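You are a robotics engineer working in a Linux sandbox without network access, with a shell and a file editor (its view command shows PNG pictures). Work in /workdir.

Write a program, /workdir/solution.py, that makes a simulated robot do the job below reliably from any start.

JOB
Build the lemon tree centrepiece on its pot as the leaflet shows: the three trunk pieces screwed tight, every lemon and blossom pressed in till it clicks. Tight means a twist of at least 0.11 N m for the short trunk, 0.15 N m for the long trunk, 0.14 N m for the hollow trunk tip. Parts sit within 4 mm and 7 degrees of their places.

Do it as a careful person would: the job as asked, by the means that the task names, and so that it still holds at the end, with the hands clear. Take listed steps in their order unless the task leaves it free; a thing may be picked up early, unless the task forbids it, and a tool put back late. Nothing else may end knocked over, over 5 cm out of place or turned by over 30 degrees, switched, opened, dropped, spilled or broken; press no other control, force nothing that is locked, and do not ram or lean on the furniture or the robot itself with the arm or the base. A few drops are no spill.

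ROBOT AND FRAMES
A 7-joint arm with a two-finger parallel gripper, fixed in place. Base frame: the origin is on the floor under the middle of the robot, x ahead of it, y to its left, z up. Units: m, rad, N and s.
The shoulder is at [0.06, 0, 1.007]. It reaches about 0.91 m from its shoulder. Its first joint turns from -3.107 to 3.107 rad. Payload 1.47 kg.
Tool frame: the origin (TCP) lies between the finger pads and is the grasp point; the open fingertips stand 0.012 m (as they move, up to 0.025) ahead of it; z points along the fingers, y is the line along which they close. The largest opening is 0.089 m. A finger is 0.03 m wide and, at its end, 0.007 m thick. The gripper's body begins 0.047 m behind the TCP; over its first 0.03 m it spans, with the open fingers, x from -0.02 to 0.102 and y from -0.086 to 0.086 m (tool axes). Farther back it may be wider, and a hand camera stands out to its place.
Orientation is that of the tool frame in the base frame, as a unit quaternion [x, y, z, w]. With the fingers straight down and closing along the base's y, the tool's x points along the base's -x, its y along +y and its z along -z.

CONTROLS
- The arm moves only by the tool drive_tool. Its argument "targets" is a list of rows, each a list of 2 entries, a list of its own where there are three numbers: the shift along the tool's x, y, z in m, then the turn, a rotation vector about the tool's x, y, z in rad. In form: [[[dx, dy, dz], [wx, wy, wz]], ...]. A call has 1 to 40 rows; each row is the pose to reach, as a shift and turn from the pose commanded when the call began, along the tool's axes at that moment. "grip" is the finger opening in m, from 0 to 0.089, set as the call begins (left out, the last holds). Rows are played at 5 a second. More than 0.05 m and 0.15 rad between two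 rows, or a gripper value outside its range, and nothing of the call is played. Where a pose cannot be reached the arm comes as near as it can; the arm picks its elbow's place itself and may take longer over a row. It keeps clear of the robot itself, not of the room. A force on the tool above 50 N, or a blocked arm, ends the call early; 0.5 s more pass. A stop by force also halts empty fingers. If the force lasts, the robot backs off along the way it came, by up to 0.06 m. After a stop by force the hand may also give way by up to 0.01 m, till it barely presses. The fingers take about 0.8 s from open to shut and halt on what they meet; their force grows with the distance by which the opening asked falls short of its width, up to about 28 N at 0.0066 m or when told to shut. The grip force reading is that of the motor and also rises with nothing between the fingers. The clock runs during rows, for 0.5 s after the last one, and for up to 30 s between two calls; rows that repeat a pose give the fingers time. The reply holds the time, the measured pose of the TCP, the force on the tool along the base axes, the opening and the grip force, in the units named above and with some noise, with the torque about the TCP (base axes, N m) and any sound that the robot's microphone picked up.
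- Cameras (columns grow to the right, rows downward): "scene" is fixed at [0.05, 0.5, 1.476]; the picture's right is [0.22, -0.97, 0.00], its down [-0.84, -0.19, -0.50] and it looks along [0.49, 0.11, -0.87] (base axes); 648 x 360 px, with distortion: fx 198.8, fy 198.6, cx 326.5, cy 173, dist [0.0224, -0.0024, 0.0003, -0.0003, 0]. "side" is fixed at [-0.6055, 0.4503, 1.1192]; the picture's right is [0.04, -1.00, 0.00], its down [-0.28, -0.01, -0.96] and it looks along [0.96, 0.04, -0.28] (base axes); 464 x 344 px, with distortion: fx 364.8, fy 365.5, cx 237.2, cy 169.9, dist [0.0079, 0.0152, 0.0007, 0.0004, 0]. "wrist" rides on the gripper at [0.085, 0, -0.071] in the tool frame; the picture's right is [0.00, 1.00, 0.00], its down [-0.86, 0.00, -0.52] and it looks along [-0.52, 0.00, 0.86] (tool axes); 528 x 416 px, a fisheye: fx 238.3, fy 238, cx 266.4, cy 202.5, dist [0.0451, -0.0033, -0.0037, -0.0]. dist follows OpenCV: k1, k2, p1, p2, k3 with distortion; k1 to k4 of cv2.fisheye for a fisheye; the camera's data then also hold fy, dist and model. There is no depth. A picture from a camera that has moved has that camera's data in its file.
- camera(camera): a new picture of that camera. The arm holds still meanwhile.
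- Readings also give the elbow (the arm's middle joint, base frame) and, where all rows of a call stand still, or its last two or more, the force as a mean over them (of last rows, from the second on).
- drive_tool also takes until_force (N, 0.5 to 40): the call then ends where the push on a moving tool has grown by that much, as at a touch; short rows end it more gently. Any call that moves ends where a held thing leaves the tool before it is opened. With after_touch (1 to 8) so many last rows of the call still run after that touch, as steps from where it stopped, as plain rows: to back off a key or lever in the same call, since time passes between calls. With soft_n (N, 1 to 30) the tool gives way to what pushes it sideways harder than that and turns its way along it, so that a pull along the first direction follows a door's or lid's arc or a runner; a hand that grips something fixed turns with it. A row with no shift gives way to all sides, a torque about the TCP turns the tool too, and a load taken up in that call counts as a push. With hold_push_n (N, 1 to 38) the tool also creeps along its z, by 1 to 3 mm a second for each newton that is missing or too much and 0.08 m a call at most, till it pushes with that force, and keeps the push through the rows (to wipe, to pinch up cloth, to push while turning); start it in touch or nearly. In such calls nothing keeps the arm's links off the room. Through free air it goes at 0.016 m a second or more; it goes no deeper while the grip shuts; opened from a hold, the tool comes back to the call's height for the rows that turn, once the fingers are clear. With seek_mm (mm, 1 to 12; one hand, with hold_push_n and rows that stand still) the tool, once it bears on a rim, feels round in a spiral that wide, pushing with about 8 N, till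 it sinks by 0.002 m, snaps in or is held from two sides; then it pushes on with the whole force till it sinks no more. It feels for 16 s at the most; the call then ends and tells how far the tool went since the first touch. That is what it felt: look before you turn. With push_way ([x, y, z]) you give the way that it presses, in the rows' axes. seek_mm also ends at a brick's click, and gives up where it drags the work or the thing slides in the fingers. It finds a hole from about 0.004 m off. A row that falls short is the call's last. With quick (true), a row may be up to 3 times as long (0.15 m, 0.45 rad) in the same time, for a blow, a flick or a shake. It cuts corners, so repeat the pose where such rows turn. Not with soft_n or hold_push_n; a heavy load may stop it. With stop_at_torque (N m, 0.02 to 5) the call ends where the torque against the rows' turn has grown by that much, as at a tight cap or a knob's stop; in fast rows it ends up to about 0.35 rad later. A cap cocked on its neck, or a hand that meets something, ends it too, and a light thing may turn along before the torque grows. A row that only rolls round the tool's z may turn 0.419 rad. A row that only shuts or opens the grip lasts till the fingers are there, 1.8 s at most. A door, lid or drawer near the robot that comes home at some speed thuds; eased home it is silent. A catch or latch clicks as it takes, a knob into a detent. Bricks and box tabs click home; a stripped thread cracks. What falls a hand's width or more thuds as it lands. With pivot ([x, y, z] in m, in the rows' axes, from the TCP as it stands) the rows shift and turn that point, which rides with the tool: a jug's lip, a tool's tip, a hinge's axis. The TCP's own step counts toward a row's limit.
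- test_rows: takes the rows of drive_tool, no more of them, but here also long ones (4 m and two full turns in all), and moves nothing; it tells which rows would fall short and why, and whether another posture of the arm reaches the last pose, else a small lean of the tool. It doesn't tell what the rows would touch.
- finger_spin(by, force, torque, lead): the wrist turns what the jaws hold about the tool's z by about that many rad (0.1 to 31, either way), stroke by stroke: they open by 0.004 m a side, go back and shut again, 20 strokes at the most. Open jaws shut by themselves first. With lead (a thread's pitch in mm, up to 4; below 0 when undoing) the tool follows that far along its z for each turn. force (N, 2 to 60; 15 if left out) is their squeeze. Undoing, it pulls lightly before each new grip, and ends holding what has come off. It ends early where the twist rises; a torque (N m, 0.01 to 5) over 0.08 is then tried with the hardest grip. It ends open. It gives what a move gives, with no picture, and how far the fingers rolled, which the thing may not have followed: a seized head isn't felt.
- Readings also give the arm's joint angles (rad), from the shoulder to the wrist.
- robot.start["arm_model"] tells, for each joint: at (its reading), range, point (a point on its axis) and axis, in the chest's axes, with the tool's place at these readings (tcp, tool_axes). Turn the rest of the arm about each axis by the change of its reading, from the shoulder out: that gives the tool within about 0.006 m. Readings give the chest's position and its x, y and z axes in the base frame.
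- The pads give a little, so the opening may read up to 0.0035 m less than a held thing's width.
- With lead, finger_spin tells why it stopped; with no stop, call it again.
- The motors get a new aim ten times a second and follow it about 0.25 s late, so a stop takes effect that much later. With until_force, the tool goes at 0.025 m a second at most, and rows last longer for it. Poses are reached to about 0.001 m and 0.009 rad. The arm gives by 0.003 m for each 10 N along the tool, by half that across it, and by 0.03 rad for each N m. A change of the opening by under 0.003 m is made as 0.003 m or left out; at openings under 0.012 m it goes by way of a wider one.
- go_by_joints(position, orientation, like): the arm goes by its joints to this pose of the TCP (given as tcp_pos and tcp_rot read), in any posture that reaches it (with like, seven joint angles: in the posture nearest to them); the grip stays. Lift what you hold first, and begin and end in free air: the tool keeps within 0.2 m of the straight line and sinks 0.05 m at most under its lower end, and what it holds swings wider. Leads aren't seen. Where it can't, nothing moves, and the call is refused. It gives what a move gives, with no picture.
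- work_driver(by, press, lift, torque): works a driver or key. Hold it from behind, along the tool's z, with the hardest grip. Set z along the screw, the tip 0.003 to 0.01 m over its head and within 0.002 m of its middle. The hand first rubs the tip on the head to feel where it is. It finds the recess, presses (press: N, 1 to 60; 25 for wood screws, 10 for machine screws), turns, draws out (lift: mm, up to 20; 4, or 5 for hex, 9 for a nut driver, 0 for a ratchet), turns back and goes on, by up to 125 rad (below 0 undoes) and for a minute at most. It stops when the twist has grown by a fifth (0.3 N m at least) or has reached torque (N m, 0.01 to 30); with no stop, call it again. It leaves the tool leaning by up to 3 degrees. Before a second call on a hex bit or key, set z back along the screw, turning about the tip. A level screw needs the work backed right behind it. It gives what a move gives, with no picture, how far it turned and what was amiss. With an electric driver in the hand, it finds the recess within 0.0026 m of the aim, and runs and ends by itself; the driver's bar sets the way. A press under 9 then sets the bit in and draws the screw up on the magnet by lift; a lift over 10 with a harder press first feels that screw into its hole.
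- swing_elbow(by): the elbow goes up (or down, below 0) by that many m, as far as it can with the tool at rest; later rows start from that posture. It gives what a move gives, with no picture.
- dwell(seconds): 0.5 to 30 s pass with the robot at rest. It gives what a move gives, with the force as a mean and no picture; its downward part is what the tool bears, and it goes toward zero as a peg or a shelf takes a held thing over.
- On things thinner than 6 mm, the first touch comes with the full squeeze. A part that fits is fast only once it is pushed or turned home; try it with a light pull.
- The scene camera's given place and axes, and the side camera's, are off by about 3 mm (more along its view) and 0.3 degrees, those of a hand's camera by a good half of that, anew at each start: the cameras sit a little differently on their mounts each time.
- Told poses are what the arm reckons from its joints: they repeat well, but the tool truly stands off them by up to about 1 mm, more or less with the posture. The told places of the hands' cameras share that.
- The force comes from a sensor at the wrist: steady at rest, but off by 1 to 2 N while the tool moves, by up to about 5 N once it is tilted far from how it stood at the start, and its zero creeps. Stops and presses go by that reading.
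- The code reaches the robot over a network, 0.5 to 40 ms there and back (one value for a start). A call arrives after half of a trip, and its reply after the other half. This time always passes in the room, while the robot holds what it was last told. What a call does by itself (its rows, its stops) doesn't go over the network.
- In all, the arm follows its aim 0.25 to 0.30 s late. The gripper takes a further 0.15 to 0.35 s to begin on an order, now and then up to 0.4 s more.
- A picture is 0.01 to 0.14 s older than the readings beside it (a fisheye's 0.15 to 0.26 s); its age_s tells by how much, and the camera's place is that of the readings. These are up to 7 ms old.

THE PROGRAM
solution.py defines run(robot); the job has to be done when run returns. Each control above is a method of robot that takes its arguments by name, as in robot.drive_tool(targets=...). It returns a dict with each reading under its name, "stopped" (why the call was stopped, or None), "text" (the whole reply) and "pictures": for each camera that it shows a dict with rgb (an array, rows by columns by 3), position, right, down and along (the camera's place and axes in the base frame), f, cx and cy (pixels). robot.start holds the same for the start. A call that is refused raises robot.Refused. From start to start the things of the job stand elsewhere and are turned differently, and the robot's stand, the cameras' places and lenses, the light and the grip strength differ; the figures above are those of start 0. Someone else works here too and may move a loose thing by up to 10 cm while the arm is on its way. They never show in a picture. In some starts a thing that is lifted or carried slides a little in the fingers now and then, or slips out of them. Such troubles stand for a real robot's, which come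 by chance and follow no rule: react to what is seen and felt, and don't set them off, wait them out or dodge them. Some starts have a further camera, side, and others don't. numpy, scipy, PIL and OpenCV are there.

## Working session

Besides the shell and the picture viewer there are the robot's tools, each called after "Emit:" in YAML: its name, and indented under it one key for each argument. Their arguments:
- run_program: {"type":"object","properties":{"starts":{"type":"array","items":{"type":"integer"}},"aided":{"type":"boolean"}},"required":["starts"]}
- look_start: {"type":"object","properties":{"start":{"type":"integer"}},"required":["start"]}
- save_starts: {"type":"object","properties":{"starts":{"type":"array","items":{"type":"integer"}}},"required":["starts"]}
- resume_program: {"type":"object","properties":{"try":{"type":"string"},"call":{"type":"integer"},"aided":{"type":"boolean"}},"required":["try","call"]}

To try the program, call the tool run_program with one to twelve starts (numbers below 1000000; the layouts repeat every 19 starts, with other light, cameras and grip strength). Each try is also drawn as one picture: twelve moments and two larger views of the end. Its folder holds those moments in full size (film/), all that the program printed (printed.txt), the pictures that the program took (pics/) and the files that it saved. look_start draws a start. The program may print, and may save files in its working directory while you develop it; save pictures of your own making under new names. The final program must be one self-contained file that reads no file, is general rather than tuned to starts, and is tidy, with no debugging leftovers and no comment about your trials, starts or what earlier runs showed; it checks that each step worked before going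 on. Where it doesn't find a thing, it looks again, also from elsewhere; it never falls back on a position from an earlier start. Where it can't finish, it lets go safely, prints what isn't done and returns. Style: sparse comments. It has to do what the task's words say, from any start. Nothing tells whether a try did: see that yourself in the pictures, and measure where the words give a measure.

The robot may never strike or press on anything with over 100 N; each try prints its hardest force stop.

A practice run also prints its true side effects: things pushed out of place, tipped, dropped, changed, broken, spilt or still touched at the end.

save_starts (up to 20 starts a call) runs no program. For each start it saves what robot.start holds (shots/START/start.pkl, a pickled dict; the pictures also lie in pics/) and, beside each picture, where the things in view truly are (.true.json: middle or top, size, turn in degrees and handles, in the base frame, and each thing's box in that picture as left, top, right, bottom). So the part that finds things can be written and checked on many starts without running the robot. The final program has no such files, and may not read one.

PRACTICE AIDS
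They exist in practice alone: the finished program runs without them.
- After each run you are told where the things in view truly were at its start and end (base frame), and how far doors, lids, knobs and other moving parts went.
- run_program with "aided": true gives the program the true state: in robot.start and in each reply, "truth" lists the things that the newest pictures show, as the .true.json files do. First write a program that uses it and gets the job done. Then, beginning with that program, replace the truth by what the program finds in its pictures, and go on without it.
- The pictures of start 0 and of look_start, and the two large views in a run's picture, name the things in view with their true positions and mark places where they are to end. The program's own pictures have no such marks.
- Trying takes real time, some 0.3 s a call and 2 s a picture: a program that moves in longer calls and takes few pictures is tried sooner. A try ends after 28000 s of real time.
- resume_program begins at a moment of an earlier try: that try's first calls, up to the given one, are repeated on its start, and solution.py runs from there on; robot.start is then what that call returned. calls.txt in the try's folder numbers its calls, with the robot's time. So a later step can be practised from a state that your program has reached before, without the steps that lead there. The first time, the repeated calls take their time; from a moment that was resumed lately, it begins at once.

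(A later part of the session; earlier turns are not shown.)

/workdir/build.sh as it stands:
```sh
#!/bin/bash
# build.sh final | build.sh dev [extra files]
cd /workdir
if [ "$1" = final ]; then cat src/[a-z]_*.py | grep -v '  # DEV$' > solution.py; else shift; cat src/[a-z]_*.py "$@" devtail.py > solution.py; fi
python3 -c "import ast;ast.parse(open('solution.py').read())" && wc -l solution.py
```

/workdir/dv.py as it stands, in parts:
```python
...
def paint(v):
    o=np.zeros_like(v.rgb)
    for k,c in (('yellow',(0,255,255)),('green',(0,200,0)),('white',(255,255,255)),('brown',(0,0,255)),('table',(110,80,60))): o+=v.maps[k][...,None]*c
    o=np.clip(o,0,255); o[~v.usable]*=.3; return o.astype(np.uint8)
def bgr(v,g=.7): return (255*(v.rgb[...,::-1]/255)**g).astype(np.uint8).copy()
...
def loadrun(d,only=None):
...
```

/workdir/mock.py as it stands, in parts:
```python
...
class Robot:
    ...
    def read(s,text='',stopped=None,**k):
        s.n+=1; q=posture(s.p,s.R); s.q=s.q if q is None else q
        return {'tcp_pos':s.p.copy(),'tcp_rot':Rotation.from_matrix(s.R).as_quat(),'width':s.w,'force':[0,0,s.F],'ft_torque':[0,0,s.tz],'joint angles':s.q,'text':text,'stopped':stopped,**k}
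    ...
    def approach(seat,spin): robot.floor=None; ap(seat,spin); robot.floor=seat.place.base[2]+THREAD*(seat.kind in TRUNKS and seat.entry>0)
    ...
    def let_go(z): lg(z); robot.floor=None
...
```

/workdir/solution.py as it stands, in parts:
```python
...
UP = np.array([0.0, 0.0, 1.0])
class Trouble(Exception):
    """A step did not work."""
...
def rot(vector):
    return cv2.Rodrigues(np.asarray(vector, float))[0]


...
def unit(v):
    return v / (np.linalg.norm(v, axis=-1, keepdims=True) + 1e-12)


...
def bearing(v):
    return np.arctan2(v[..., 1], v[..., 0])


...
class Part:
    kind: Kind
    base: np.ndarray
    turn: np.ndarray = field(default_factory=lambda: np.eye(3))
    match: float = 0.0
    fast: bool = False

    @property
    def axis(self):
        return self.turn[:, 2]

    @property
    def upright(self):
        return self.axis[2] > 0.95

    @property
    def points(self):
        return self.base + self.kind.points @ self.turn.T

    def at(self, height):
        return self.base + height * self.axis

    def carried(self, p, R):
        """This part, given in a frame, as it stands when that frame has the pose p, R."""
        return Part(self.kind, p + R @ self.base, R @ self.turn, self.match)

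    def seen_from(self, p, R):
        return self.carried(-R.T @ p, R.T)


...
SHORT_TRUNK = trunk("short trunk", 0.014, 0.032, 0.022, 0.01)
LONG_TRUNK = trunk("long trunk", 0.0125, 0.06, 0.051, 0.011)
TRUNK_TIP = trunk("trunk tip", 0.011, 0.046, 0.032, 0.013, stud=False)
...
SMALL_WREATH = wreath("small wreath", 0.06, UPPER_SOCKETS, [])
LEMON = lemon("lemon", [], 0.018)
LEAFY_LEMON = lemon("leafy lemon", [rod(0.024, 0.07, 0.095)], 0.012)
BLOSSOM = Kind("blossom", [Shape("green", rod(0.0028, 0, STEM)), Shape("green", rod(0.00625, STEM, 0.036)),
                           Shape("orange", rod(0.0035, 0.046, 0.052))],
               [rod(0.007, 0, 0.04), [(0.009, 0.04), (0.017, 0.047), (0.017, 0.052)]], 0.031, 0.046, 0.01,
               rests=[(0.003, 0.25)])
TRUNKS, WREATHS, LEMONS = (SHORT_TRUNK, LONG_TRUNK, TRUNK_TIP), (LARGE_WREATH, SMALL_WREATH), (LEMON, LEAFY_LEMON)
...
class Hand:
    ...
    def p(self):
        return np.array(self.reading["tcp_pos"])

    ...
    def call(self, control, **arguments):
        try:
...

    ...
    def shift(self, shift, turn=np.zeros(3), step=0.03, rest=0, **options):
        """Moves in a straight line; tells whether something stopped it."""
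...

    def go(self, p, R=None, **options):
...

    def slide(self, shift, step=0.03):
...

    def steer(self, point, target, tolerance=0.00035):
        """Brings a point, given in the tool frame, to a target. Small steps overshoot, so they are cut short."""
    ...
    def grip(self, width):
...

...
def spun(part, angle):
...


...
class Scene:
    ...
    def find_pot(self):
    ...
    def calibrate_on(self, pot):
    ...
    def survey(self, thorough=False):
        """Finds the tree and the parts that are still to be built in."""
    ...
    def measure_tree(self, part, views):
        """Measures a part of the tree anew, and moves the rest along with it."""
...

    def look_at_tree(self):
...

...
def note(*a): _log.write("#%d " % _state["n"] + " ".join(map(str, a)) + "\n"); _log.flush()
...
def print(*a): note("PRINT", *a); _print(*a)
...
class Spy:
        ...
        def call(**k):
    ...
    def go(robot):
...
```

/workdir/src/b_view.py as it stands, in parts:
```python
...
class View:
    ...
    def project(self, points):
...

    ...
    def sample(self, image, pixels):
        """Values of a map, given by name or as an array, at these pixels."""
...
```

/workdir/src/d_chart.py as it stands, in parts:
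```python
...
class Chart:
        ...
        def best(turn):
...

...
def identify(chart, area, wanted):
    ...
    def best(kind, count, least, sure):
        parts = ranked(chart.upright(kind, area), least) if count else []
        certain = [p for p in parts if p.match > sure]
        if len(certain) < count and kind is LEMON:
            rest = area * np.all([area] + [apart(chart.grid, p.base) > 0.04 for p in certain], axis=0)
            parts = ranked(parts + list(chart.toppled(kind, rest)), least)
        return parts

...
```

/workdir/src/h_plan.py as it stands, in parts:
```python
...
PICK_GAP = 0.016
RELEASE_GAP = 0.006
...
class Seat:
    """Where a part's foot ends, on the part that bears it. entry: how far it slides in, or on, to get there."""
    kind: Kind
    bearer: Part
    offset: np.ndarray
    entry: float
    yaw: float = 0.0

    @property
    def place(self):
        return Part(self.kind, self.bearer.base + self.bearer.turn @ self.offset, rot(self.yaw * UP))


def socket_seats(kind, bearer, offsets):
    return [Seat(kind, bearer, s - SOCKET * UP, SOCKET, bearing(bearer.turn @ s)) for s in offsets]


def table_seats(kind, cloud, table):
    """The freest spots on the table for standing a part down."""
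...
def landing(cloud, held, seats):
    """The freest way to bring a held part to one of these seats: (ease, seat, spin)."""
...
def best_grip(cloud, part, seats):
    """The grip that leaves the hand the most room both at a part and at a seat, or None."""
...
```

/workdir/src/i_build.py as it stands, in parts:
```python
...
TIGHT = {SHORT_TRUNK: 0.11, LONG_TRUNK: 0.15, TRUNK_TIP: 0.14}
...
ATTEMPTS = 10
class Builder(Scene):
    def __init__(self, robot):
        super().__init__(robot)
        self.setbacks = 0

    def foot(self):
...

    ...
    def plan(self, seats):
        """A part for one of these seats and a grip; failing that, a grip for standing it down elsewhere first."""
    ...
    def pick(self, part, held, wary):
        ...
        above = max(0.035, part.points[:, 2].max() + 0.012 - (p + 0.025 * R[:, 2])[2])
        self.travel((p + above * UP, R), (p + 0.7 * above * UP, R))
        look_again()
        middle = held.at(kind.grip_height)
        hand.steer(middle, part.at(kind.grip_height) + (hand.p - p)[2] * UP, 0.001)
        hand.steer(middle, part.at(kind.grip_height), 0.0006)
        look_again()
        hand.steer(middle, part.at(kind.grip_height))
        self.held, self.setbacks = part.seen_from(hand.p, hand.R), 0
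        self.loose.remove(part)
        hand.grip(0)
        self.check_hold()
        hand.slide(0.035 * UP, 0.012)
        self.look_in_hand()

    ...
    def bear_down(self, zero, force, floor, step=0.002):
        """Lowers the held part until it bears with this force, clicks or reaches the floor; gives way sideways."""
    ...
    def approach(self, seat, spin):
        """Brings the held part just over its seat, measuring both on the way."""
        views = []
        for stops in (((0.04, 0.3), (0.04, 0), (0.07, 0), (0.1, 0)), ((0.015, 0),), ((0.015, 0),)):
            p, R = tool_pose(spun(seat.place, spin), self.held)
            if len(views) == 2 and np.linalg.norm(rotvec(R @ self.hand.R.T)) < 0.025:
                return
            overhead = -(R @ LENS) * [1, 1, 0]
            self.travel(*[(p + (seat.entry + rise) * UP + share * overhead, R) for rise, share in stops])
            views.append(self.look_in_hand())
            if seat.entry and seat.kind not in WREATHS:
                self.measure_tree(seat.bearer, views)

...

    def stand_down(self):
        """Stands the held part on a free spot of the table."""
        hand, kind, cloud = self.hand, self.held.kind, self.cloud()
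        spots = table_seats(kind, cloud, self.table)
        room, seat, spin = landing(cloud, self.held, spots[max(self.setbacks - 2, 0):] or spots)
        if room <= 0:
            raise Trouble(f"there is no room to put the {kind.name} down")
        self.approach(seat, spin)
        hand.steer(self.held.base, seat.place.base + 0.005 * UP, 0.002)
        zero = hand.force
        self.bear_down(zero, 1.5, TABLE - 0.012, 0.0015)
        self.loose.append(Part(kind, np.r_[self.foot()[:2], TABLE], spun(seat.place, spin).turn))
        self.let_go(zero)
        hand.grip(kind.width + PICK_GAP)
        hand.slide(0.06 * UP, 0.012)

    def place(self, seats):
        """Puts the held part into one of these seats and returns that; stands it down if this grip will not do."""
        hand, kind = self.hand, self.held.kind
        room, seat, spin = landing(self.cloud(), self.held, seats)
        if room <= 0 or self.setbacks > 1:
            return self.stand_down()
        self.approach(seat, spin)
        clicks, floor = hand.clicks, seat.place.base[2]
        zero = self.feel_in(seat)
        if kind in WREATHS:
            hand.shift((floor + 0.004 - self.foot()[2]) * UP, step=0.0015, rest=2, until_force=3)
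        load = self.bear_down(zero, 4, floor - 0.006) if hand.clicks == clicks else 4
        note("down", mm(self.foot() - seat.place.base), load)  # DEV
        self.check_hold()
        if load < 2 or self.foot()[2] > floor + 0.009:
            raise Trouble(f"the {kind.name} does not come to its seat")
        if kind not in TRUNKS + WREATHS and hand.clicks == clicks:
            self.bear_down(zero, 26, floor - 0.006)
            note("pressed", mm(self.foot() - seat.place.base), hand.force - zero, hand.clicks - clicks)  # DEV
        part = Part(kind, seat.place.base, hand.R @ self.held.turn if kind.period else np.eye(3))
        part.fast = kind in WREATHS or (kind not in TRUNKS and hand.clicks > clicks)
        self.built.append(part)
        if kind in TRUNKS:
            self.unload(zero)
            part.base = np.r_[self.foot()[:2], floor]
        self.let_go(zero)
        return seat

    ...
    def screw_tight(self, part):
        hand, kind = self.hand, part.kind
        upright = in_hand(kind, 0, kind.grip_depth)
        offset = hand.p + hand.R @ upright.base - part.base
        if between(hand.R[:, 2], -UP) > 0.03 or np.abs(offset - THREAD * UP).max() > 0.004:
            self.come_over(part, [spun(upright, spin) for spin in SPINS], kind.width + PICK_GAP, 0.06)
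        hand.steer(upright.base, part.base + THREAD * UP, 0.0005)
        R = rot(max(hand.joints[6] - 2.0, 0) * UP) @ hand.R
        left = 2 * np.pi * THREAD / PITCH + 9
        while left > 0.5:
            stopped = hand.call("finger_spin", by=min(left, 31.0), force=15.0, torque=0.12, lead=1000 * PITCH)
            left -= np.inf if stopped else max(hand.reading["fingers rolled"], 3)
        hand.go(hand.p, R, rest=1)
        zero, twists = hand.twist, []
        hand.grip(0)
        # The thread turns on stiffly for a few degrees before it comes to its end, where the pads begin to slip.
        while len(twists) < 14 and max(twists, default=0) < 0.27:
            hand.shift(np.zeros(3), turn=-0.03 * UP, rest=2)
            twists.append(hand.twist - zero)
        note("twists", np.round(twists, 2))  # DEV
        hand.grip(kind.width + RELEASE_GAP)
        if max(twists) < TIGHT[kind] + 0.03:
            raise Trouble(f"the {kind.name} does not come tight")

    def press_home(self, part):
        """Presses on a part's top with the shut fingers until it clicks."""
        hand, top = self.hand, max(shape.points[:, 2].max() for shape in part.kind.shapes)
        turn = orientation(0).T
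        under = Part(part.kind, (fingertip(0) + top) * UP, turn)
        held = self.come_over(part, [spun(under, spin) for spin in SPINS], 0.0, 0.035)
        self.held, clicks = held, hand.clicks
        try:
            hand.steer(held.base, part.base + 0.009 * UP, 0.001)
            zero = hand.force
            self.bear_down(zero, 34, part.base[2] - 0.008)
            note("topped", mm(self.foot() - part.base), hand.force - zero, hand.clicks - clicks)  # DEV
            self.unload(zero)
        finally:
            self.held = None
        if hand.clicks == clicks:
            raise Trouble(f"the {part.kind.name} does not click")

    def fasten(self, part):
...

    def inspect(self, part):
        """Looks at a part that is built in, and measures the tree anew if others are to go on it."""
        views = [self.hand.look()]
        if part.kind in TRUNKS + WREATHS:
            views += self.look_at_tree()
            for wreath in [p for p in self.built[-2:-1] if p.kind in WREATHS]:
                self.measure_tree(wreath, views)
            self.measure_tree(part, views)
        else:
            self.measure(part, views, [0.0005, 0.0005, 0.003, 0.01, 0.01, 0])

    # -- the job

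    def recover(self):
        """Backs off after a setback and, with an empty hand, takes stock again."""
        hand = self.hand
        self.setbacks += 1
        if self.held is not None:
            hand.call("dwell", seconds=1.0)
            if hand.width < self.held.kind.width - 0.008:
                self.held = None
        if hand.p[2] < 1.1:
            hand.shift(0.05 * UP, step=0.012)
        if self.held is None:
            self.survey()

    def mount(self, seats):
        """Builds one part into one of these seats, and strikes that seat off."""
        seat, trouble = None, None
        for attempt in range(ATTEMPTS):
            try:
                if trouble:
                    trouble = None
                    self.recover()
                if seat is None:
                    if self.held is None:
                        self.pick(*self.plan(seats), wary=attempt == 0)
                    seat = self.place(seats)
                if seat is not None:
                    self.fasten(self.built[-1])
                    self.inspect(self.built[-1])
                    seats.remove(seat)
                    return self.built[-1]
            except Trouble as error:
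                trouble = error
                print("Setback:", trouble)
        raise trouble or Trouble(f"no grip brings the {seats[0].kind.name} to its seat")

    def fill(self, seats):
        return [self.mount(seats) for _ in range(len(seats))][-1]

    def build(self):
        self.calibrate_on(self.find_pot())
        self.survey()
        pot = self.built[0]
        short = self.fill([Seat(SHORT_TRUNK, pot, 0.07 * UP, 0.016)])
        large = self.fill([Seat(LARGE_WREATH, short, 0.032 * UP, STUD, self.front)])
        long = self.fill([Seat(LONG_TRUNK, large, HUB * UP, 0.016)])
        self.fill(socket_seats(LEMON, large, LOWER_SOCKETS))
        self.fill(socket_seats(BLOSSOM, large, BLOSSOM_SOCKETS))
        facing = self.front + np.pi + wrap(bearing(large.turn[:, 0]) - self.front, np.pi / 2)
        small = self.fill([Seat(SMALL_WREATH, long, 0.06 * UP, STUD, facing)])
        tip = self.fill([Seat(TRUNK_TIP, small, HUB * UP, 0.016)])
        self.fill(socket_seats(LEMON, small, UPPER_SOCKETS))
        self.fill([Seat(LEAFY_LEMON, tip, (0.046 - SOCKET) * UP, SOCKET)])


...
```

```bash
cd /workdir && for s in 38 39 41 42 43 44; do echo == $s; awk '/twists/{n++} n==2 && /measure (large|long)/{print; if(++k==2) exit}' runs/021_start$s/log.txt | cut -c1-150; awk '/peck/{p=$3} /down /{printf "%s ", p}END{print ""}' runs/021_start$s/log.txt; done; grep -h -A3 "finge" runs/021_start43/log.txt | cut -c1-330; sed -n 216,233p runs/021_start43/log.txt | cut -c1-100
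```

```text
== 38
#267 measure large wreath [0.  0.5 0.2] [ -0.1  -0.1 -19.1] 0.88 [0.4277 0.4425 0.8419] | true-me [ 0.3 -0.5  0.1] tilt 0/0.1
#267 measure long trunk [-0.1  0.1 -0.3] [-0.4  0.3 -0. ] 0.47 [0.4273 0.4417 0.8713] | true-me [-0.3 -0.7  0.7] tilt 0/0.0
0 0 1 0 0 0 1 0 
== 39
#272 measure large wreath [0.  0.8 0.2] [ -0.   -0.3 -18. ] 0.89 [0.4615 0.406  0.8401] | true-me [ 0.5 -0.   1.9] tilt 0/0.1
#272 measure long trunk [ 0.2 -0.3 -0.3] [-0.1  0.5  0. ] 0.47 [0.4622 0.4063 0.8696] | true-me [-0.2 -0.3  2.4] tilt 0/0.0
0 0 0 0 0 0 
== 41
#301 measure large wreath [-0.1  0.4  0.6] [ -0.2  -0.1 -19.3] 0.87 [0.3565 0.4409 0.841 ] | true-me [-0.4  0.1  1. ] tilt 0/0.2
#301 measure long trunk [ 0.2  0.2 -0.1] [-0.6 -0.1 -0. ] 0.55 [0.3564 0.441  0.8703] | true-me [-0.4 -0.1  1.7] tilt 0/0.0
0 0 0 0 0 0 2 6 2 
== 42
#281 measure large wreath [0.6 0.4 0.6] [  0.1  -0.1 -26.8] 0.85 [0.6139 0.1124 0.8427] | true-me [ 0.1 -1.4 -0.7] tilt 0/0.1
#281 measure long trunk [ 0.   0.4 -0.6] [-0.3  0.1  0. ] 0.56 [0.6141 0.1117 0.8716] | true-me [-0.1 -1.7  0.4] tilt 0/0.0
1 0 0 4 0 1 
== 43
#269 measure large wreath [-0.   0.4  0.5] [  0.    0.1 -19.5] 0.87 [0.6138 0.1104 0.8404] | true-me [ 0.3 -0.4  1.6] tilt 0/0.3
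#269 measure long trunk [ 0.4  0.2 -0.4] [-0.5  0.5  0. ] 0.53 [0.6143 0.11   0.8695] | true-me [-0.3 -0.1  2.5] tilt 0/0.0
0 0 0 0 1 0 5 
== 44
#263 measure large wreath [ 0.4  0.1 -0.2] [ -0.1  -0.1 -23.5] 0.87 [0.5649 0.0592 0.8412] | true-me [0.1 0.8 0.8] tilt 0/0.1
#263 measure long trunk [ 0.1 -0.2 -0.8] [0.1 0.2 0. ] 0.46 [0.5643 0.0595 0.8706] | true-me [-0.3  0.5  1.4] tilt 0/0.0
0 0 1 0 0 0 0 0 
#110   > finge 31.0 15.0 0.12 1.25 t204 [614.9 109.5 845.2] M [-0.1  0.2  0.3] Tz 0.01 w 0.0419  ['fingers rolled: 19.024', 'strokes: 7']
#111   > finge 15.108741228718344 15.0 0.12 1.25 t240 [614.1 109.7 844.3] M [-0.4 -0.3  0.2] Tz 0.0 w 0.0425 the twist at the wrist rose to the torque asked for ['fingers rolled: 5.428', 'strokes: 4']
#112   > drive t244 [613.7 110.  844.5] F [-0.4  0.1  0. ] Tz 0.0 w 0.0425  
#113   > drive 0.0 t246 [613.7 109.7 844.5] M [-0.3 -0.2  0.2] Tz 0.02 w 0.0272  
#114   > drive t247 [613.7 109.7 844.5] M [-0.2 -0.3  0. ] Tz 0.14 w 0.0272  
--
#238   > finge 31.0 15.0 0.12 1.25 t463 [614.7 109.6 936.2] M [-0.4  0.6  0.2] Tz 0.0 w 0.0376  ['fingers rolled: 18.675', 'strokes: 7']
#239   > finge 15.457741228718344 15.0 0.12 1.25 t507 [614.8 109.5 935.3] M [-0.3  0.7  0.3] Tz 0.0 w 0.0376 the twist at the wrist rose to the torque asked for ['fingers rolled: 6.336', 'strokes: 5']
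#240   > drive t508 [614.9 109.5 935.4] F [-0.3  0.5  0.2] Tz 0.01 w 0.0376  
#241   > drive 0.0 t509 [614.8 109.6 935.4] M [-0.4  0.7  0.2] Tz 0.01 w 0.0248  
#242   > drive t510 [614.8 109.6 935.4] M [-0.3  0.7  0.4] Tz 0.13 w 0.0248  
#239   > finge 15.457741228718344 15.0 0.12 1.25 t507 [614.8 109.5 935.3] M [-0.3  0.7  0.3] Tz 0.0 
#240   > drive t508 [614.9 109.5 935.4] F [-0.3  0.5  0.2] Tz 0.01 w 0.0376  
#241   > drive 0.0 t509 [614.8 109.6 935.4] M [-0.4  0.7  0.2] Tz 0.01 w 0.0248  
#242   > drive t510 [614.8 109.6 935.4] M [-0.3  0.7  0.4] Tz 0.13 w 0.0248  
#243   > drive t512 [614.8 109.7 935.4] M [-0.3  0.6  0.3] Tz 0.14 w 0.0248  
#244   > drive t513 [614.8 109.7 935.4] M [-0.2  0.5  0.3] Tz 0.16 w 0.0248  
#245   > drive t514 [614.8 109.6 935.4] M [-0.3  0.4  0.3] Tz 0.16 w 0.0248  
#246   > drive t515 [614.8 109.6 935.4] M [-0.3  0.5  0.3] Tz 0.15 w 0.0248  
#247   > drive t516 [614.7 109.6 935.3] M [-0.3  0.4  0.3] Tz 0.15 w 0.0248  
#248   > drive t517 [614.7 109.6 935.3] M [-0.2  0.5  0.2] Tz 0.15 w 0.0248  
#249   > drive t518 [614.7 109.6 935.3] M [-0.3  0.4  0.4] Tz 0.2 w 0.0248  
#250   > drive t520 [614.5 109.6 935.3] M [-0.7  0.6  0.5] Tz 0.2 w 0.0248  
#251   > drive t521 [614.5 109.6 935.3] M [-0.7  0.6  0.2] Tz 0.24 w 0.0248  
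#252   > drive t522 [614.4 109.6 935.3] M [-0.5  0.6  0.2] Tz 0.16 w 0.0248  
#253   > drive t523 [614.4 109.6 935.3] M [-0.3  0.6  0.3] Tz 0.15 w 0.0248  
#254   > drive t524 [614.4 109.5 935.3] M [-0.4  0.8  0.3] Tz 0.07 w 0.0248  
#255   > drive t525 [614.4 109.6 935.3] M [-0.3  0.6  0.3] Tz 0.16 w 0.0248  
#255 twists [0.12 0.13 0.15 0.15 0.14 0.14 0.14 0.19 0.19 0.23 0.15 0.14 0.06 0.15]
```

```bash
cd /workdir && python3 - <<'E'
def sub(f,a,b,n=1):
    s=open(f).read(); assert s.count(a)>=1,(f,a); open(f,'w').write(s.replace(a,b,n))
def cut(f,a,b,new):
    s=open(f).read(); i=s.index(a); j=s.index(b,i) if b else len(s); open(f,'w').write(s[:i]+new+s[j:])
f='src/h_plan.py'
sub(f,'''    yaw: float = 0.0
''','''    turn: np.ndarray = field(default_factory=lambda: np.eye(3))
''')
sub(f,'self.offset, rot(self.yaw * UP))','self.offset, self.turn)')
sub(f,'SOCKET, bearing(bearer.turn @ s)) for','SOCKET, rot(bearing(bearer.turn @ s) * UP)) for')
f='src/i_build.py'
sub(f,'self.setbacks = 0\n','self.setbacks, self.origin = 0, None\n')
sub(f,'''        self.held, self.setbacks = part.seen_from(hand.p, hand.R), 0
''','''        self.held, self.setbacks, self.origin = part.seen_from(hand.p, hand.R), 0, part
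''')
sub(f,'''            if seat.entry and seat.kind not in WREATHS:
''','''            if seat.entry and seat.kind not in WREATHS and unit(views[-1].eye - seat.place.at(seat.entry))[2] > 0.45:
''')
cut(f,'    def stand_down(self):','    def place(self','''    def put_down(self):
        """Stands the held part on a free spot of the table or, failing that, puts it back where it was."""
        hand, kind, cloud = self.hand, self.held.kind, self.cloud()
        room, seat, spin = landing(cloud, self.held, table_seats(kind, cloud, self.table))
        if room <= 0 or self.setbacks > 2:
            seat, spin = Seat(kind, self.origin, np.zeros(3), 0.0, self.origin.turn), 0
        part = spun(seat.place, spin)
        self.approach(seat, spin)
        hand.steer(self.held.base, part.base + 0.005 * UP, 0.002)
        zero = hand.force
        self.bear_down(zero, 1.5, part.base[2] - 0.012, 0.0015)
        part.base = np.r_[self.foot()[:2], part.base[2]]
        self.loose.append(part)
        self.let_go(zero)
        hand.grip(kind.width + PICK_GAP)
        hand.slide(0.06 * UP, 0.012)

''')
sub(f,'''"""Puts the held part into one of these seats and returns that; stands it down if this grip will not do."""''','''"""Puts the held part into one of these seats and returns that; puts it down if this grip will not do."""''')
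sub(f,'''        if room <= 0 or self.setbacks > 1:
            return self.stand_down()''','''        if room <= 0:
            return self.put_down()''')
cut(f,'        hand.go(hand.p, R, rest=1)\n','    def press_home','''        # The thread turns on stiffly for a few degrees; it is home once a fresh grip meets a high twist at once.
        for _ in range(3):
            hand.go(hand.p, R, rest=1)
            zero, twists = hand.twist, []
            hand.grip(0)
            while len(twists) < 12 and max(twists, default=0) < 0.27:
                hand.shift(np.zeros(3), turn=-0.03 * UP, rest=2)
                twists.append(hand.twist - zero)
            note("twists", np.round(twists, 2))  # DEV
            hand.grip(kind.width + RELEASE_GAP)
            if max(twists[:3]) > 0.2 and max(twists) > 0.23:
                return
        if max(twists) < TIGHT[kind] + 0.03:
            raise Trouble(f"the {kind.name} does not come tight")

''')
cut(f,'    def inspect(self','    # -- the job','''    def inspect(self):
        """Measures the tree's two topmost trunk pieces or wreaths anew."""
        views = self.look_at_tree()
        for part in [p for p in self.built if p.kind in TRUNKS + WREATHS][-2:]:
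            if part.kind in WREATHS or part is self.built[-1]:
                self.measure_tree(part, views)

''')
cut(f,'    def recover(self','    def fill(self','''    def recover(self):
        """Backs off after a setback and, unless it tries once more with what it holds, takes stock again."""
        hand = self.hand
        self.setbacks += 1
        if self.held is not None:
            hand.call("dwell", seconds=1.0)
            if hand.width < self.held.kind.width - 0.008:
                self.held = None
        if hand.p[2] < 1.05:
            hand.shift(0.04 * UP, step=0.012)
        if self.held is not None and self.setbacks > 1:
            self.put_down()
        if self.held is None:
            self.survey()

    def mount(self, seats):
        """Builds one part into one of these seats, and strikes that seat off."""
        seat, trouble = None, None
        for attempt in range(ATTEMPTS):
            try:
                if trouble:
                    trouble = None
                    self.recover()
                if seat is None:
                    if self.held is None:
                        self.pick(*self.plan(seats), wary=attempt == 0)
                    seat = self.place(seats)
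                if seat is not None:
                    self.fasten(self.built[-1])
                    if seat.kind in TRUNKS + WREATHS:
                        self.inspect()
                    seats.remove(seat)
                    return self.built[-1]
            except Trouble as error:
                trouble = error
                print("Setback:", trouble)
        raise trouble or Trouble(f"no grip brings the {seats[0].kind.name} to its seat")

''')
sub(f,'STUD, self.front)','STUD, rot(self.front * UP))')
sub(f,'STUD, facing)','STUD, rot(facing * UP))')
f='src/d_chart.py'
sub(f,"if len(certain) < count and kind is LEMON:","if len(certain) < count and kind is LEMON:")
E
cat > x_drop.py <<'E'

def _exp(robot):
    b = Builder(robot); hand = b.hand
    b.calibrate_on(b.find_pot()); b.survey()
    rng = np.random.default_rng(int(b.built[0].base[0] * 1e6))
    for kind in (BLOSSOM, SHORT_TRUNK, BLOSSOM, LONG_TRUNK, TRUNK_TIP, LEAFY_LEMON, BLOSSOM, LEMON, SMALL_WREATH):
        try:
            parts = [p for p in b.loose if p.kind is kind]; part = parts[rng.integers(len(parts))]
            cloud = b.cloud(part); seats = table_seats(kind, cloud, b.table)
            held = best_grip(cloud, part, seats)
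            if held is None: continue
            b.pick(part, held, False)
            way = unit((np.r_[b.table.mean(0), 0] - hand.p) * [1, 1, 0] + rng.normal(size=3) * [.1, .1, 0])
            hand.slide(rng.uniform(0, .05) * UP + .001)
            hand.shift(.04 * way, step=.01, grip=float(kind.width + .02)); b.held = None
            hand.call("dwell", seconds=2.); hand.slide(.05 * UP)
        except Trouble as t:
            print("Setback", t); b.held = None; hand.grip(.08); hand.slide(.05 * UP)
    note("FINAL"); b.survey(True)
_run = _exp
E
./build.sh dev && cat x_drop.py >> solution.py; python3 mock.py 018_start27; (for i in $(seq 40); do sleep 15; free -m | sed -n 2p; ps -eo rss,pcpu,cmd --sort=-rss | head -4 | cut -c1-100; done > /tmp/mon.txt 2>&1 &)
```

```text
1545 solution.py
018_start27 ok calls 570 looks 117 33s sh1.33/-0.00 la0.82/-0.52 lo1.15/0.15 le1.30/-0.00 le1.33/-0.00 le1.25/-0.00 le1.28/-0.00 bl0.32/0.30 bl0.32/0.30 bl0.32/0.30 bl0.31/0.30 sm1.37/-0.00 tr1.33/-0.00 le1.04/-0.30 le1.02/-0.30 le1.35/-0.00 le1.46/-0.00
```

Emit:
run_program:
  starts: [45,46,47,48,49,50]
  aided: true

```text
start 45: the program ran to its end; ended at 442 s after 348 calls; force stops 0; side effects: none; picture: runs/023_start45/film.png
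truly, at the start (base frame, m): large leaf wreath middle [0.771, 0.109, 0.755], turned -29.0 degrees; small leaf wreath middle [0.337, 0.564, 0.755], turned -167.0 degrees; short trunk middle [0.613, 0.333, 0.779], turned 144.0 degrees; long trunk middle [0.478, 0.212, 0.793], turned -71.0 degrees; hollow trunk tip middle [0.618, 0.229, 0.763], turned 95.0 degrees; lemon pick middle [0.088, 0.732, 0.777], turned 166.0 degrees; lemon pick middle [0.084, 0.483, 0.783], turned -45.0 degrees; lemon pick middle [0.137, 0.43, 0.783], turned -45.0 degrees; lemon pick middle [0.173, 0.321, 0.777], turned -6.0 degrees; lemon pick middle [0.296, 0.328, 0.777], turned 111.0 degrees; lemon pick middle [0.19, 0.484, 0.783], turned -45.0 degrees; lemon pick middle [0.241, 0.257, 0.777], turned -108.0 degrees; blossom pick middle [0.494, 0.28, 0.765], turned 96.0 degrees; blossom pick middle [0.409, 0.198, 0.765], turned -103.0 degrees; blossom pick middle [0.464, 0.133, 0.765], turned 61.0 degrees; blossom pick middle [0.365, 0.16, 0.765], turned 98.0 degrees
truly, at the end (base frame, m): large leaf wreath middle [0.771, 0.109, 0.755], turned -29.0 degrees; small leaf wreath middle [0.335, 0.549, 0.755], turned -166.0 degrees; short trunk middle [0.519, 0.307, 0.754], turned -34.0 degrees; long trunk middle [0.466, 0.224, 0.793], turned -76.0 degrees; hollow trunk tip middle [0.705, 0.266, 0.751], turned 178.0 degrees; lemon pick middle [0.088, 0.732, 0.777], turned 166.0 degrees; lemon pick middle [0.084, 0.483, 0.783], turned -45.0 degrees; lemon pick middle [0.137, 0.43, 0.783], turned -45.0 degrees; lemon pick middle [0.173, 0.321, 0.777], turned -6.0 degrees; lemon pick middle [0.274, 0.298, 0.763], turned -105.0 degrees; lemon pick middle [0.19, 0.484, 0.783], turned -45.0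 degrees; lemon pick middle [0.241, 0.257, 0.777], turned -107.0 degrees; blossom pick middle [0.481, 0.296, 0.749], turned -167.0 degrees; blossom pick middle [0.445, 0.261, 0.765], turned 26.0 degrees; blossom pick middle [0.476, 0.145, 0.749], turned 151.0 degrees; blossom pick middle [0.387, 0.156, 0.749], turned 177.0 degrees
Setback the blossom is not where it was

start 46: the program ran to its end; ended at 442 s after 347 calls; force stops 0; side effects: none; picture: runs/023_start46/film.png
truly, at the start (base frame, m): large leaf wreath middle [0.746, 0.46, 0.755], turned -110.0 degrees; small leaf wreath middle [0.36, 0.622, 0.755], turned 142.0 degrees; short trunk middle [0.503, 0.351, 0.779], turned 166.0 degrees; long trunk middle [0.47, 0.312, 0.793], turned -16.0 degrees; hollow trunk tip middle [0.35, 0.185, 0.763], turned 76.0 degrees; lemon pick middle [0.134, 0.763, 0.777], turned -17.0 degrees; lemon pick middle [0.04, 0.526, 0.777], turned 56.0 degrees; lemon pick middle [0.209, 0.641, 0.777], turned -175.0 degrees; lemon pick middle [0.296, 0.473, 0.777], turned -44.0 degrees; lemon pick middle [0.141, 0.382, 0.777], turned -101.0 degrees; lemon pick middle [0.303, 0.738, 0.777], turned 1.0 degrees; lemon pick middle [0.343, 0.324, 0.777], turned 18.0 degrees; blossom pick middle [0.687, 0.002, 0.765], turned -83.0 degrees; blossom pick middle [0.431, 0.208, 0.765], turned 25.0 degrees; blossom pick middle [0.593, -0.009, 0.765], turned 67.0 degrees; blossom pick middle [0.423, 0.132, 0.765], turned 54.0 degrees
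truly, at the end (base frame, m): large leaf wreath middle [0.746, 0.46, 0.755], turned -110.0 degrees; small leaf wreath middle [0.373, 0.617, 0.755], turned 143.0 degrees; short trunk middle [0.527, 0.425, 0.754], turned 122.0 degrees; long trunk middle [0.466, 0.33, 0.793], turned -18.0 degrees; hollow trunk tip middle [0.357, 0.198, 0.763], turned 68.0 degrees; lemon pick middle [0.268, 0.742, 0.763], turned -95.0 degrees; lemon pick middle [0.04, 0.526, 0.777], turned 56.0 degrees; lemon pick middle [0.295, 0.542, 0.763], turned -87.0 degrees; lemon pick middle [0.296, 0.473, 0.777], turned -44.0 degrees; lemon pick middle [0.141, 0.382, 0.777], turned -101.0 degrees; lemon pick middle [0.439, 0.676, 0.762], turned -85.0 degrees; lemon pick middle [0.343, 0.324, 0.777], turned 18.0 degrees; blossom pick middle [0.689, 0.019, 0.749], turned -24.0 degrees; blossom pick middle [0.424, 0.177, 0.749], turned 142.0 degrees; blossom pick middle [0.593, -0.009, 0.765], turned 67.0 degrees; blossom pick middle [0.442, 0.135, 0.749], turned 130.0 degrees
Setback the blossom is not where it was

start 47: the program ran to its end; ended at 461 s after 366 calls; force stops 0; side effects: none; picture: runs/023_start47/film.png
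truly, at the start (base frame, m): large leaf wreath middle [0.697, 0.461, 0.755], turned 171.0 degrees; small leaf wreath middle [0.256, 0.665, 0.755], turned 149.0 degrees; short trunk middle [0.663, 0.03, 0.779], turned 57.0 degrees; long trunk middle [0.363, 0.209, 0.793], turned -62.0 degrees; hollow trunk tip middle [0.257, 0.218, 0.763], turned 11.0 degrees; lemon pick middle [-0.086, 0.695, 0.777], turned -29.0 degrees; lemon pick middle [-0.003, 0.507, 0.777], turned 15.0 degrees; lemon pick middle [0.187, 0.319, 0.777], turned 134.0 degrees; lemon pick middle [0.074, 0.424, 0.777], turned 23.0 degrees; lemon pick middle [0.045, 0.745, 0.777], turned 34.0 degrees; lemon pick middle [0.208, 0.418, 0.777], turned -2.0 degrees; lemon pick middle [0.385, 0.608, 0.777], turned 129.0 degrees; blossom pick middle [0.241, 0.283, 0.765], turned 130.0 degrees; blossom pick middle [0.536, 0.327, 0.765], turned 57.0 degrees; blossom pick middle [0.437, 0.358, 0.765], turned -12.0 degrees; blossom pick middle [0.446, 0.274, 0.765], turned -125.0 degrees
truly, at the end (base frame, m): large leaf wreath middle [0.697, 0.461, 0.755], turned 171.0 degrees; small leaf wreath middle [0.26, 0.652, 0.755], turned 149.0 degrees; short trunk middle [0.662, 0.044, 0.779], turned 55.0 degrees; long trunk middle [0.363, 0.226, 0.793], turned -66.0 degrees; hollow trunk tip middle [0.28, 0.199, 0.751], turned 19.0 degrees; lemon pick middle [-0.086, 0.695, 0.777], turned -29.0 degrees; lemon pick middle [-0.003, 0.507, 0.777], turned 15.0 degrees; lemon pick middle [0.009, 0.191, 0.069], turned 155.0 degrees; lemon pick middle [0.074, 0.424, 0.777], turned 23.0 degrees; lemon pick middle [0.045, 0.745, 0.777], turned 34.0 degrees; lemon pick middle [0.208, 0.418, 0.777], turned -2.0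 degrees; lemon pick middle [0.385, 0.608, 0.777], turned 129.0 degrees; blossom pick middle [0.242, 0.307, 0.749], turned -16.0 degrees; blossom pick middle [0.562, 0.495, 0.749], turned -14.0 degrees; blossom pick middle [0.437, 0.358, 0.765], turned -12.0 degrees; blossom pick middle [0.472, 0.285, 0.749], turned -88.0 degrees

start 48: the program ran to its end; ended at 458 s after 361 calls; force stops 0; side effects: none; picture: runs/023_start48/film.png
truly, at the start (base frame, m): large leaf wreath middle [0.73, -0.257, 0.755], turned -113.0 degrees; small leaf wreath middle [0.606, 0.357, 0.755], turned -87.0 degrees; short trunk middle [0.565, -0.229, 0.779], turned 13.0 degrees; long trunk middle [0.471, -0.159, 0.793], turned -70.0 degrees; hollow trunk tip middle [0.373, 0.03, 0.763], turned -116.0 degrees; lemon pick middle [0.324, 0.518, 0.777], turned 51.0 degrees; lemon pick middle [0.608, 0.508, 0.777], turned 134.0 degrees; lemon pick middle [0.442, 0.096, 0.777], turned 124.0 degrees; lemon pick middle [0.648, 0.252, 0.777], turned -81.0 degrees; lemon pick middle [0.514, 0.583, 0.777], turned 41.0 degrees; lemon pick middle [0.415, 0.627, 0.777], turned -176.0 degrees; lemon pick middle [0.696, 0.062, 0.777], turned 24.0 degrees; blossom pick middle [0.615, -0.071, 0.765], turned -178.0 degrees; blossom pick middle [0.506, -0.107, 0.765], turned 30.0 degrees; blossom pick middle [0.368, -0.153, 0.765], turned 163.0 degrees; blossom pick middle [0.398, -0.341, 0.765], turned -26.0 degrees
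truly, at the end (base frame, m): large leaf wreath middle [0.73, -0.257, 0.755], turned -113.0 degrees; small leaf wreath middle [0.608, 0.347, 0.755], turned -88.0 degrees; short trunk middle [0.566, -0.21, 0.779], turned 10.0 degrees; long trunk middle [0.473, -0.152, 0.793], turned -64.0 degrees; hollow trunk tip middle [0.385, 0.065, 0.751], turned 180.0 degrees; lemon pick middle [0.324, 0.518, 0.777], turned 51.0 degrees; lemon pick middle [0.715, 0.483, 0.768], turned -19.0 degrees; lemon pick middle [0.442, 0.096, 0.777], turned 124.0 degrees; lemon pick middle [0.648, 0.252, 0.777], turned -81.0 degrees; lemon pick middle [0.514, 0.583, 0.777], turned 41.0 degrees; lemon pick middle [0.405, 0.657, 0.762], turned -158.0 degrees; lemon pick middle [0.696, 0.062, 0.777], turned 24.0 degrees; blossom pick middle [0.644, -0.047, 0.749], turned -147.0 degrees; blossom pick middle [0.524, -0.113, 0.749], turned -99.0 degrees; blossom pick middle [0.368, -0.153, 0.765], turned 163.0 degrees; blossom pick middle [0.397, -0.322, 0.749], turned -39.0 degrees

start 49: the program ran to its end; ended at 447 s after 363 calls; force stops 0; side effects: tree tip on the floor; picture: runs/023_start49/film.png
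truly, at the start (base frame, m): large leaf wreath middle [0.749, -0.273, 0.755], turned -171.0 degrees; small leaf wreath middle [0.653, 0.255, 0.755], turned 177.0 degrees; short trunk middle [0.391, 0.164, 0.779], turned -86.0 degrees; long trunk middle [0.431, -0.202, 0.793], turned -107.0 degrees; hollow trunk tip middle [0.427, 0.059, 0.763], turned -172.0 degrees; lemon pick middle [0.415, 0.354, 0.777], turned 138.0 degrees; lemon pick middle [0.665, 0.391, 0.777], turned -22.0 degrees; lemon pick middle [0.416, 0.271, 0.777], turned -79.0 degrees; lemon pick middle [0.468, 0.179, 0.783], turned -87.0 degrees; lemon pick middle [0.426, 0.492, 0.777], turned -3.0 degrees; lemon pick middle [0.475, -0.014, 0.777], turned 62.0 degrees; lemon pick middle [0.643, 0.138, 0.777], turned 85.0 degrees; blossom pick middle [0.57, -0.133, 0.765], turned -17.0 degrees; blossom pick middle [0.612, -0.215, 0.765], turned -36.0 degrees; blossom pick middle [0.458, -0.095, 0.765], turned -177.0 degrees; blossom pick middle [0.407, -0.048, 0.765], turned 80.0 degrees
truly, at the end (base frame, m): large leaf wreath middle [0.749, -0.273, 0.755], turned -171.0 degrees; small leaf wreath middle [0.66, 0.247, 0.755], turned 177.0 degrees; short trunk middle [0.415, 0.159, 0.779], turned -90.0 degrees; long trunk middle [0.443, -0.19, 0.793], turned -115.0 degrees; hollow trunk tip middle [0.272, 0.033, 0.011], turned -114.0 degrees; lemon pick middle [0.415, 0.354, 0.777], turned 138.0 degrees; lemon pick middle [0.737, 0.337, 0.765], turned 128.0 degrees; lemon pick middle [0.416, 0.271, 0.777], turned -79.0 degrees; lemon pick middle [0.469, -0.021, 0.762], turned -18.0 degrees; lemon pick middle [0.426, 0.492, 0.777], turned -3.0 degrees; lemon pick middle [0.544, 0.064,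 0.763], turned -35.0 degrees; lemon pick middle [0.643, 0.138, 0.777], turned 85.0 degrees; blossom pick middle [0.562, -0.139, 0.749], turned -58.0 degrees; blossom pick middle [0.612, -0.215, 0.765], turned -36.0 degrees; blossom pick middle [0.479, -0.085, 0.749], turned 121.0 degrees; blossom pick middle [0.411, -0.069, 0.749], turned -107.0 degrees

start 50: the program ran to its end; ended at 439 s after 345 calls; force stops 0; side effects: none; picture: runs/023_start50/film.png
truly, at the start (base frame, m): large leaf wreath middle [0.702, -0.085, 0.755], turned -96.0 degrees; small leaf wreath middle [0.615, 0.382, 0.755], turned -31.0 degrees; short trunk middle [0.51, -0.217, 0.779], turned 165.0 degrees; long trunk middle [0.44, 0.078, 0.793], turned -91.0 degrees; hollow trunk tip middle [0.39, 0.04, 0.763], turned -57.0 degrees; lemon pick middle [0.642, 0.532, 0.777], turned 97.0 degrees; lemon pick middle [0.418, 0.161, 0.777], turned -79.0 degrees; lemon pick middle [0.424, 0.24, 0.777], turned 66.0 degrees; lemon pick middle [0.401, 0.334, 0.783], turned -90.0 degrees; lemon pick middle [0.367, 0.644, 0.777], turned -130.0 degrees; lemon pick middle [0.566, 0.518, 0.777], turned -176.0 degrees; lemon pick middle [0.477, 0.334, 0.783], turned -90.0 degrees; blossom pick middle [0.694, -0.232, 0.765], turned 61.0 degrees; blossom pick middle [0.386, -0.287, 0.765], turned 5.0 degrees; blossom pick middle [0.375, -0.015, 0.765], turned -102.0 degrees; blossom pick middle [0.347, 0.201, 0.765], turned -37.0 degrees
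truly, at the end (base frame, m): large leaf wreath middle [0.702, -0.085, 0.755], turned -96.0 degrees; small leaf wreath middle [0.617, 0.369, 0.755], turned -31.0 degrees; short trunk middle [0.515, -0.202, 0.779], turned 150.0 degrees; long trunk middle [0.446, 0.084, 0.793], turned -75.0 degrees; hollow trunk tip middle [0.426, 0.024, 0.751], turned -132.0 degrees; lemon pick middle [0.642, 0.532, 0.777], turned 97.0 degrees; lemon pick middle [0.436, 0.192, 0.762], turned -93.0 degrees; lemon pick middle [0.424, 0.241, 0.777], turned 66.0 degrees; lemon pick middle [0.401, 0.334, 0.783], turned -90.0 degrees; lemon pick middle [0.389, 0.671, 0.763], turned 126.0 degrees; lemon pick middle [0.566, 0.518, 0.777], turned -176.0 degrees; lemon pick middle [0.477, 0.334, 0.783], turned -90.0 degrees; blossom pick middle [0.703, -0.23, 0.749], turned -85.0 degrees; blossom pick middle [0.407, -0.305, 0.749], turned -114.0 degrees; blossom pick middle [0.375, -0.015, 0.765], turned -102.0 degrees; blossom pick middle [0.359, 0.198, 0.749], turned -136.0 degrees
Setback the lemon is not where it was
```

```bash
cd /workdir; sed -n '46,55p' /tmp/mon.txt; for s in 45 46 50; do grep -B5 "PRINT" runs/023_start$s/log.txt | cut -c1-190; done; grep -c REFUSED runs/023_*/log.txt; tail -qn1 runs/023_*/log.txt; sed -n '/FINAL/,$p' runs/023_start45/log.txt | grep -v "  >" | cut -c1-150
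```

```text
Mem:            3984        1833        2012          13         366        2150
  RSS %CPU CMD
Mem:            3984        1357        2485          13         369        2627
  RSS %CPU CMD
#127 measure blossom [-0.6 -2.3 -0. ] [0. 0. 0.] 0.64 [0.4121 0.1976 0.7396] | true-me [-3.1  0.4 -0.1] tilt 0/0.0
#128   > drive t170 [411.6 197.  841.2] F [-0.2  0.4  0. ] Tz 0.0 w 0.048  
#129   > go_by t171 [411.9 197.  841.4] F [0.  0.3 0. ] Tz -0.01 w 0.048  
#130   > drive t172 [411.7 197.7 835.6] F [0.3 0.2 0.4] Tz -0.01 w 0.048  
#132 measure blossom [0. 0. 0.] [0. 0. 0.] 0.00 [0.4121 0.1976 0.7396] | true-me [-25.1 -41.6 -16.1] tilt 75/0.0
#132 PRINT Setback the blossom is not where it was
#131 plan blossom [0.4307 0.2079 0.7398] score 1.55 tilt -0.00 entry 0.0
#132   > drive 0.047 t169 [505.7 391.6 893. ] M [-0.3  0.4  0. ] Tz 0.0 w 0.0476  
#133   > drive t172 [369.3 191.4 899.5] F [-0.5  0.6  0.1] Tz 0.0 w 0.0476  
#134   > go_by t173 [369.  191.7 900. ] F [-0.4  0.6  0. ] Tz -0.01 w 0.0476  
#136 measure blossom [0. 0. 0.] [0. 0. 0.] 0.00 [0.4307 0.2079 0.7398] | true-me [ -6.7 -30.9 -16.3] tilt 75/0.0
#136 PRINT Setback the blossom is not where it was
#258 plan lemon [0.3686 0.6444 0.7394] score 1.35 tilt -0.15 entry 0.0
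#259   > drive 0.063 t325 [ 696.  -190.5  905.5] M [ 0.1 -0.5  0.3] Tz -0.01 w 0.0633  
#260   > drive t331 [342.6 595.  888.9] F [ 0.2 -0.4  0. ] Tz 0.0 w 0.0633  
#261   > go_by t333 [340.5 595.6 888.7] F [ 0.  -0.4  0.5] Tz 0.0 w 0.0633  ['heard: thud']
#263 measure lemon [-0. -0. -0.] [0. 0. 0.] 0.00 [0.3686 0.6444 0.7394] | true-me [ 20.4  26.6 -13.4] tilt 90/0.0
#263 PRINT Setback the lemon is not where it was
runs/023_start45/log.txt:0
runs/023_start46/log.txt:0
runs/023_start47/log.txt:0
runs/023_start48/log.txt:0
runs/023_start49/log.txt:0
runs/023_start50/log.txt:0
#348 END real 550 s
#347 END real 530 s
#366 END real 630 s
#361 END real 551 s
#363 END real 569 s
#345 END real 548 s
#295 FINAL
#348 tree [0.  0.  0.8] 0.6293238
#348 leaves [0.   0.   0.03 0.   0.   0.   0.   0.35]
#348 found lemon [0.1734 0.3243 0.7379] 0.80 
#348 found lemon [0.1369 0.4339 0.7451] 0.79 
#348 found lemon [0.191  0.4875 0.7436] 0.77 
#348 found lemon [0.0852 0.4859 0.7448] 0.75 
#348 found lemon [0.2415 0.26   0.7373] 0.74 
#348 found lemon [0.0889 0.7347 0.7384] 0.74 
#348 found lemon [0.2406 0.3097 0.7613] 0.63 [ 0.9726 -0.2305 -0.0318]
#348 found leafy lemon [0.2164 0.7241 0.7641] 0.63 [ 0.6624  0.7484 -0.0342]
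#348 found large wreath [0.7745 0.1098 0.7393] 0.68 
#348 found small wreath [0.3371 0.5527 0.7394] 0.71 
#348 found short trunk [0.5347 0.3281 0.7396] 0.39 
#348 found long trunk [0.4687 0.2265 0.739 ] 0.64 
#348 END real 550 s
```

```bash
cd /workdir && cat > /tmp/a.py <<'E'
from dv import *
import re
ims=[]
for s in (45,46,47,48,49,50):
    d=glob.glob('runs/023_start%d'%s)[0]; n0=int(re.search(r'#(\d+) FINAL',open(d+'/log.txt').read()).group(1))
    V=loadrun(d,(n0,9999)); T={}
    for v in V.values():
        for t in v.truth:
            if t['tilt']>20 and t['centre'][2]>.7: T[t['name'],tuple(np.round(t['centre'],2))]=t
    for t in T.values():
        if t['name']=='lemon pick': continue
        P=np.array(t['centre']); best=None
        for v in V.values():
            c=v.project(P)
            if 36<c[0]<492 and 36<c[1]<380 and v.sample('usable',c[None])[0]>.5 and (best is None or np.linalg.norm(v.eye-P)<np.linalg.norm(best.eye-P)): best=v
        v=best; x,y=v.project(P).astype(int); f=lambda im:cv2.resize(im[y-32:y+32,x-32:x+32],None,fx=2.5,fy=2.5,interpolation=cv2.INTER_CUBIC)
        im=np.vstack([f(bgr(v)),f(paint(v))]); cv2.putText(im,'%d tilt %d'%(s,t['tilt']),(2,12),0,.45,(255,255,0)); ims.append(im)
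print(len(ims)); ims=ims[:24]; ims+= [ims[0]*0]*(-len(ims)%8)
cv2.imwrite('v/a.png',np.vstack([np.hstack(ims[i:i+8]) for i in range(0,len(ims),8)]))
E
python3 -c "exec(open('/tmp/a.py').read())"
```

```text
25
```

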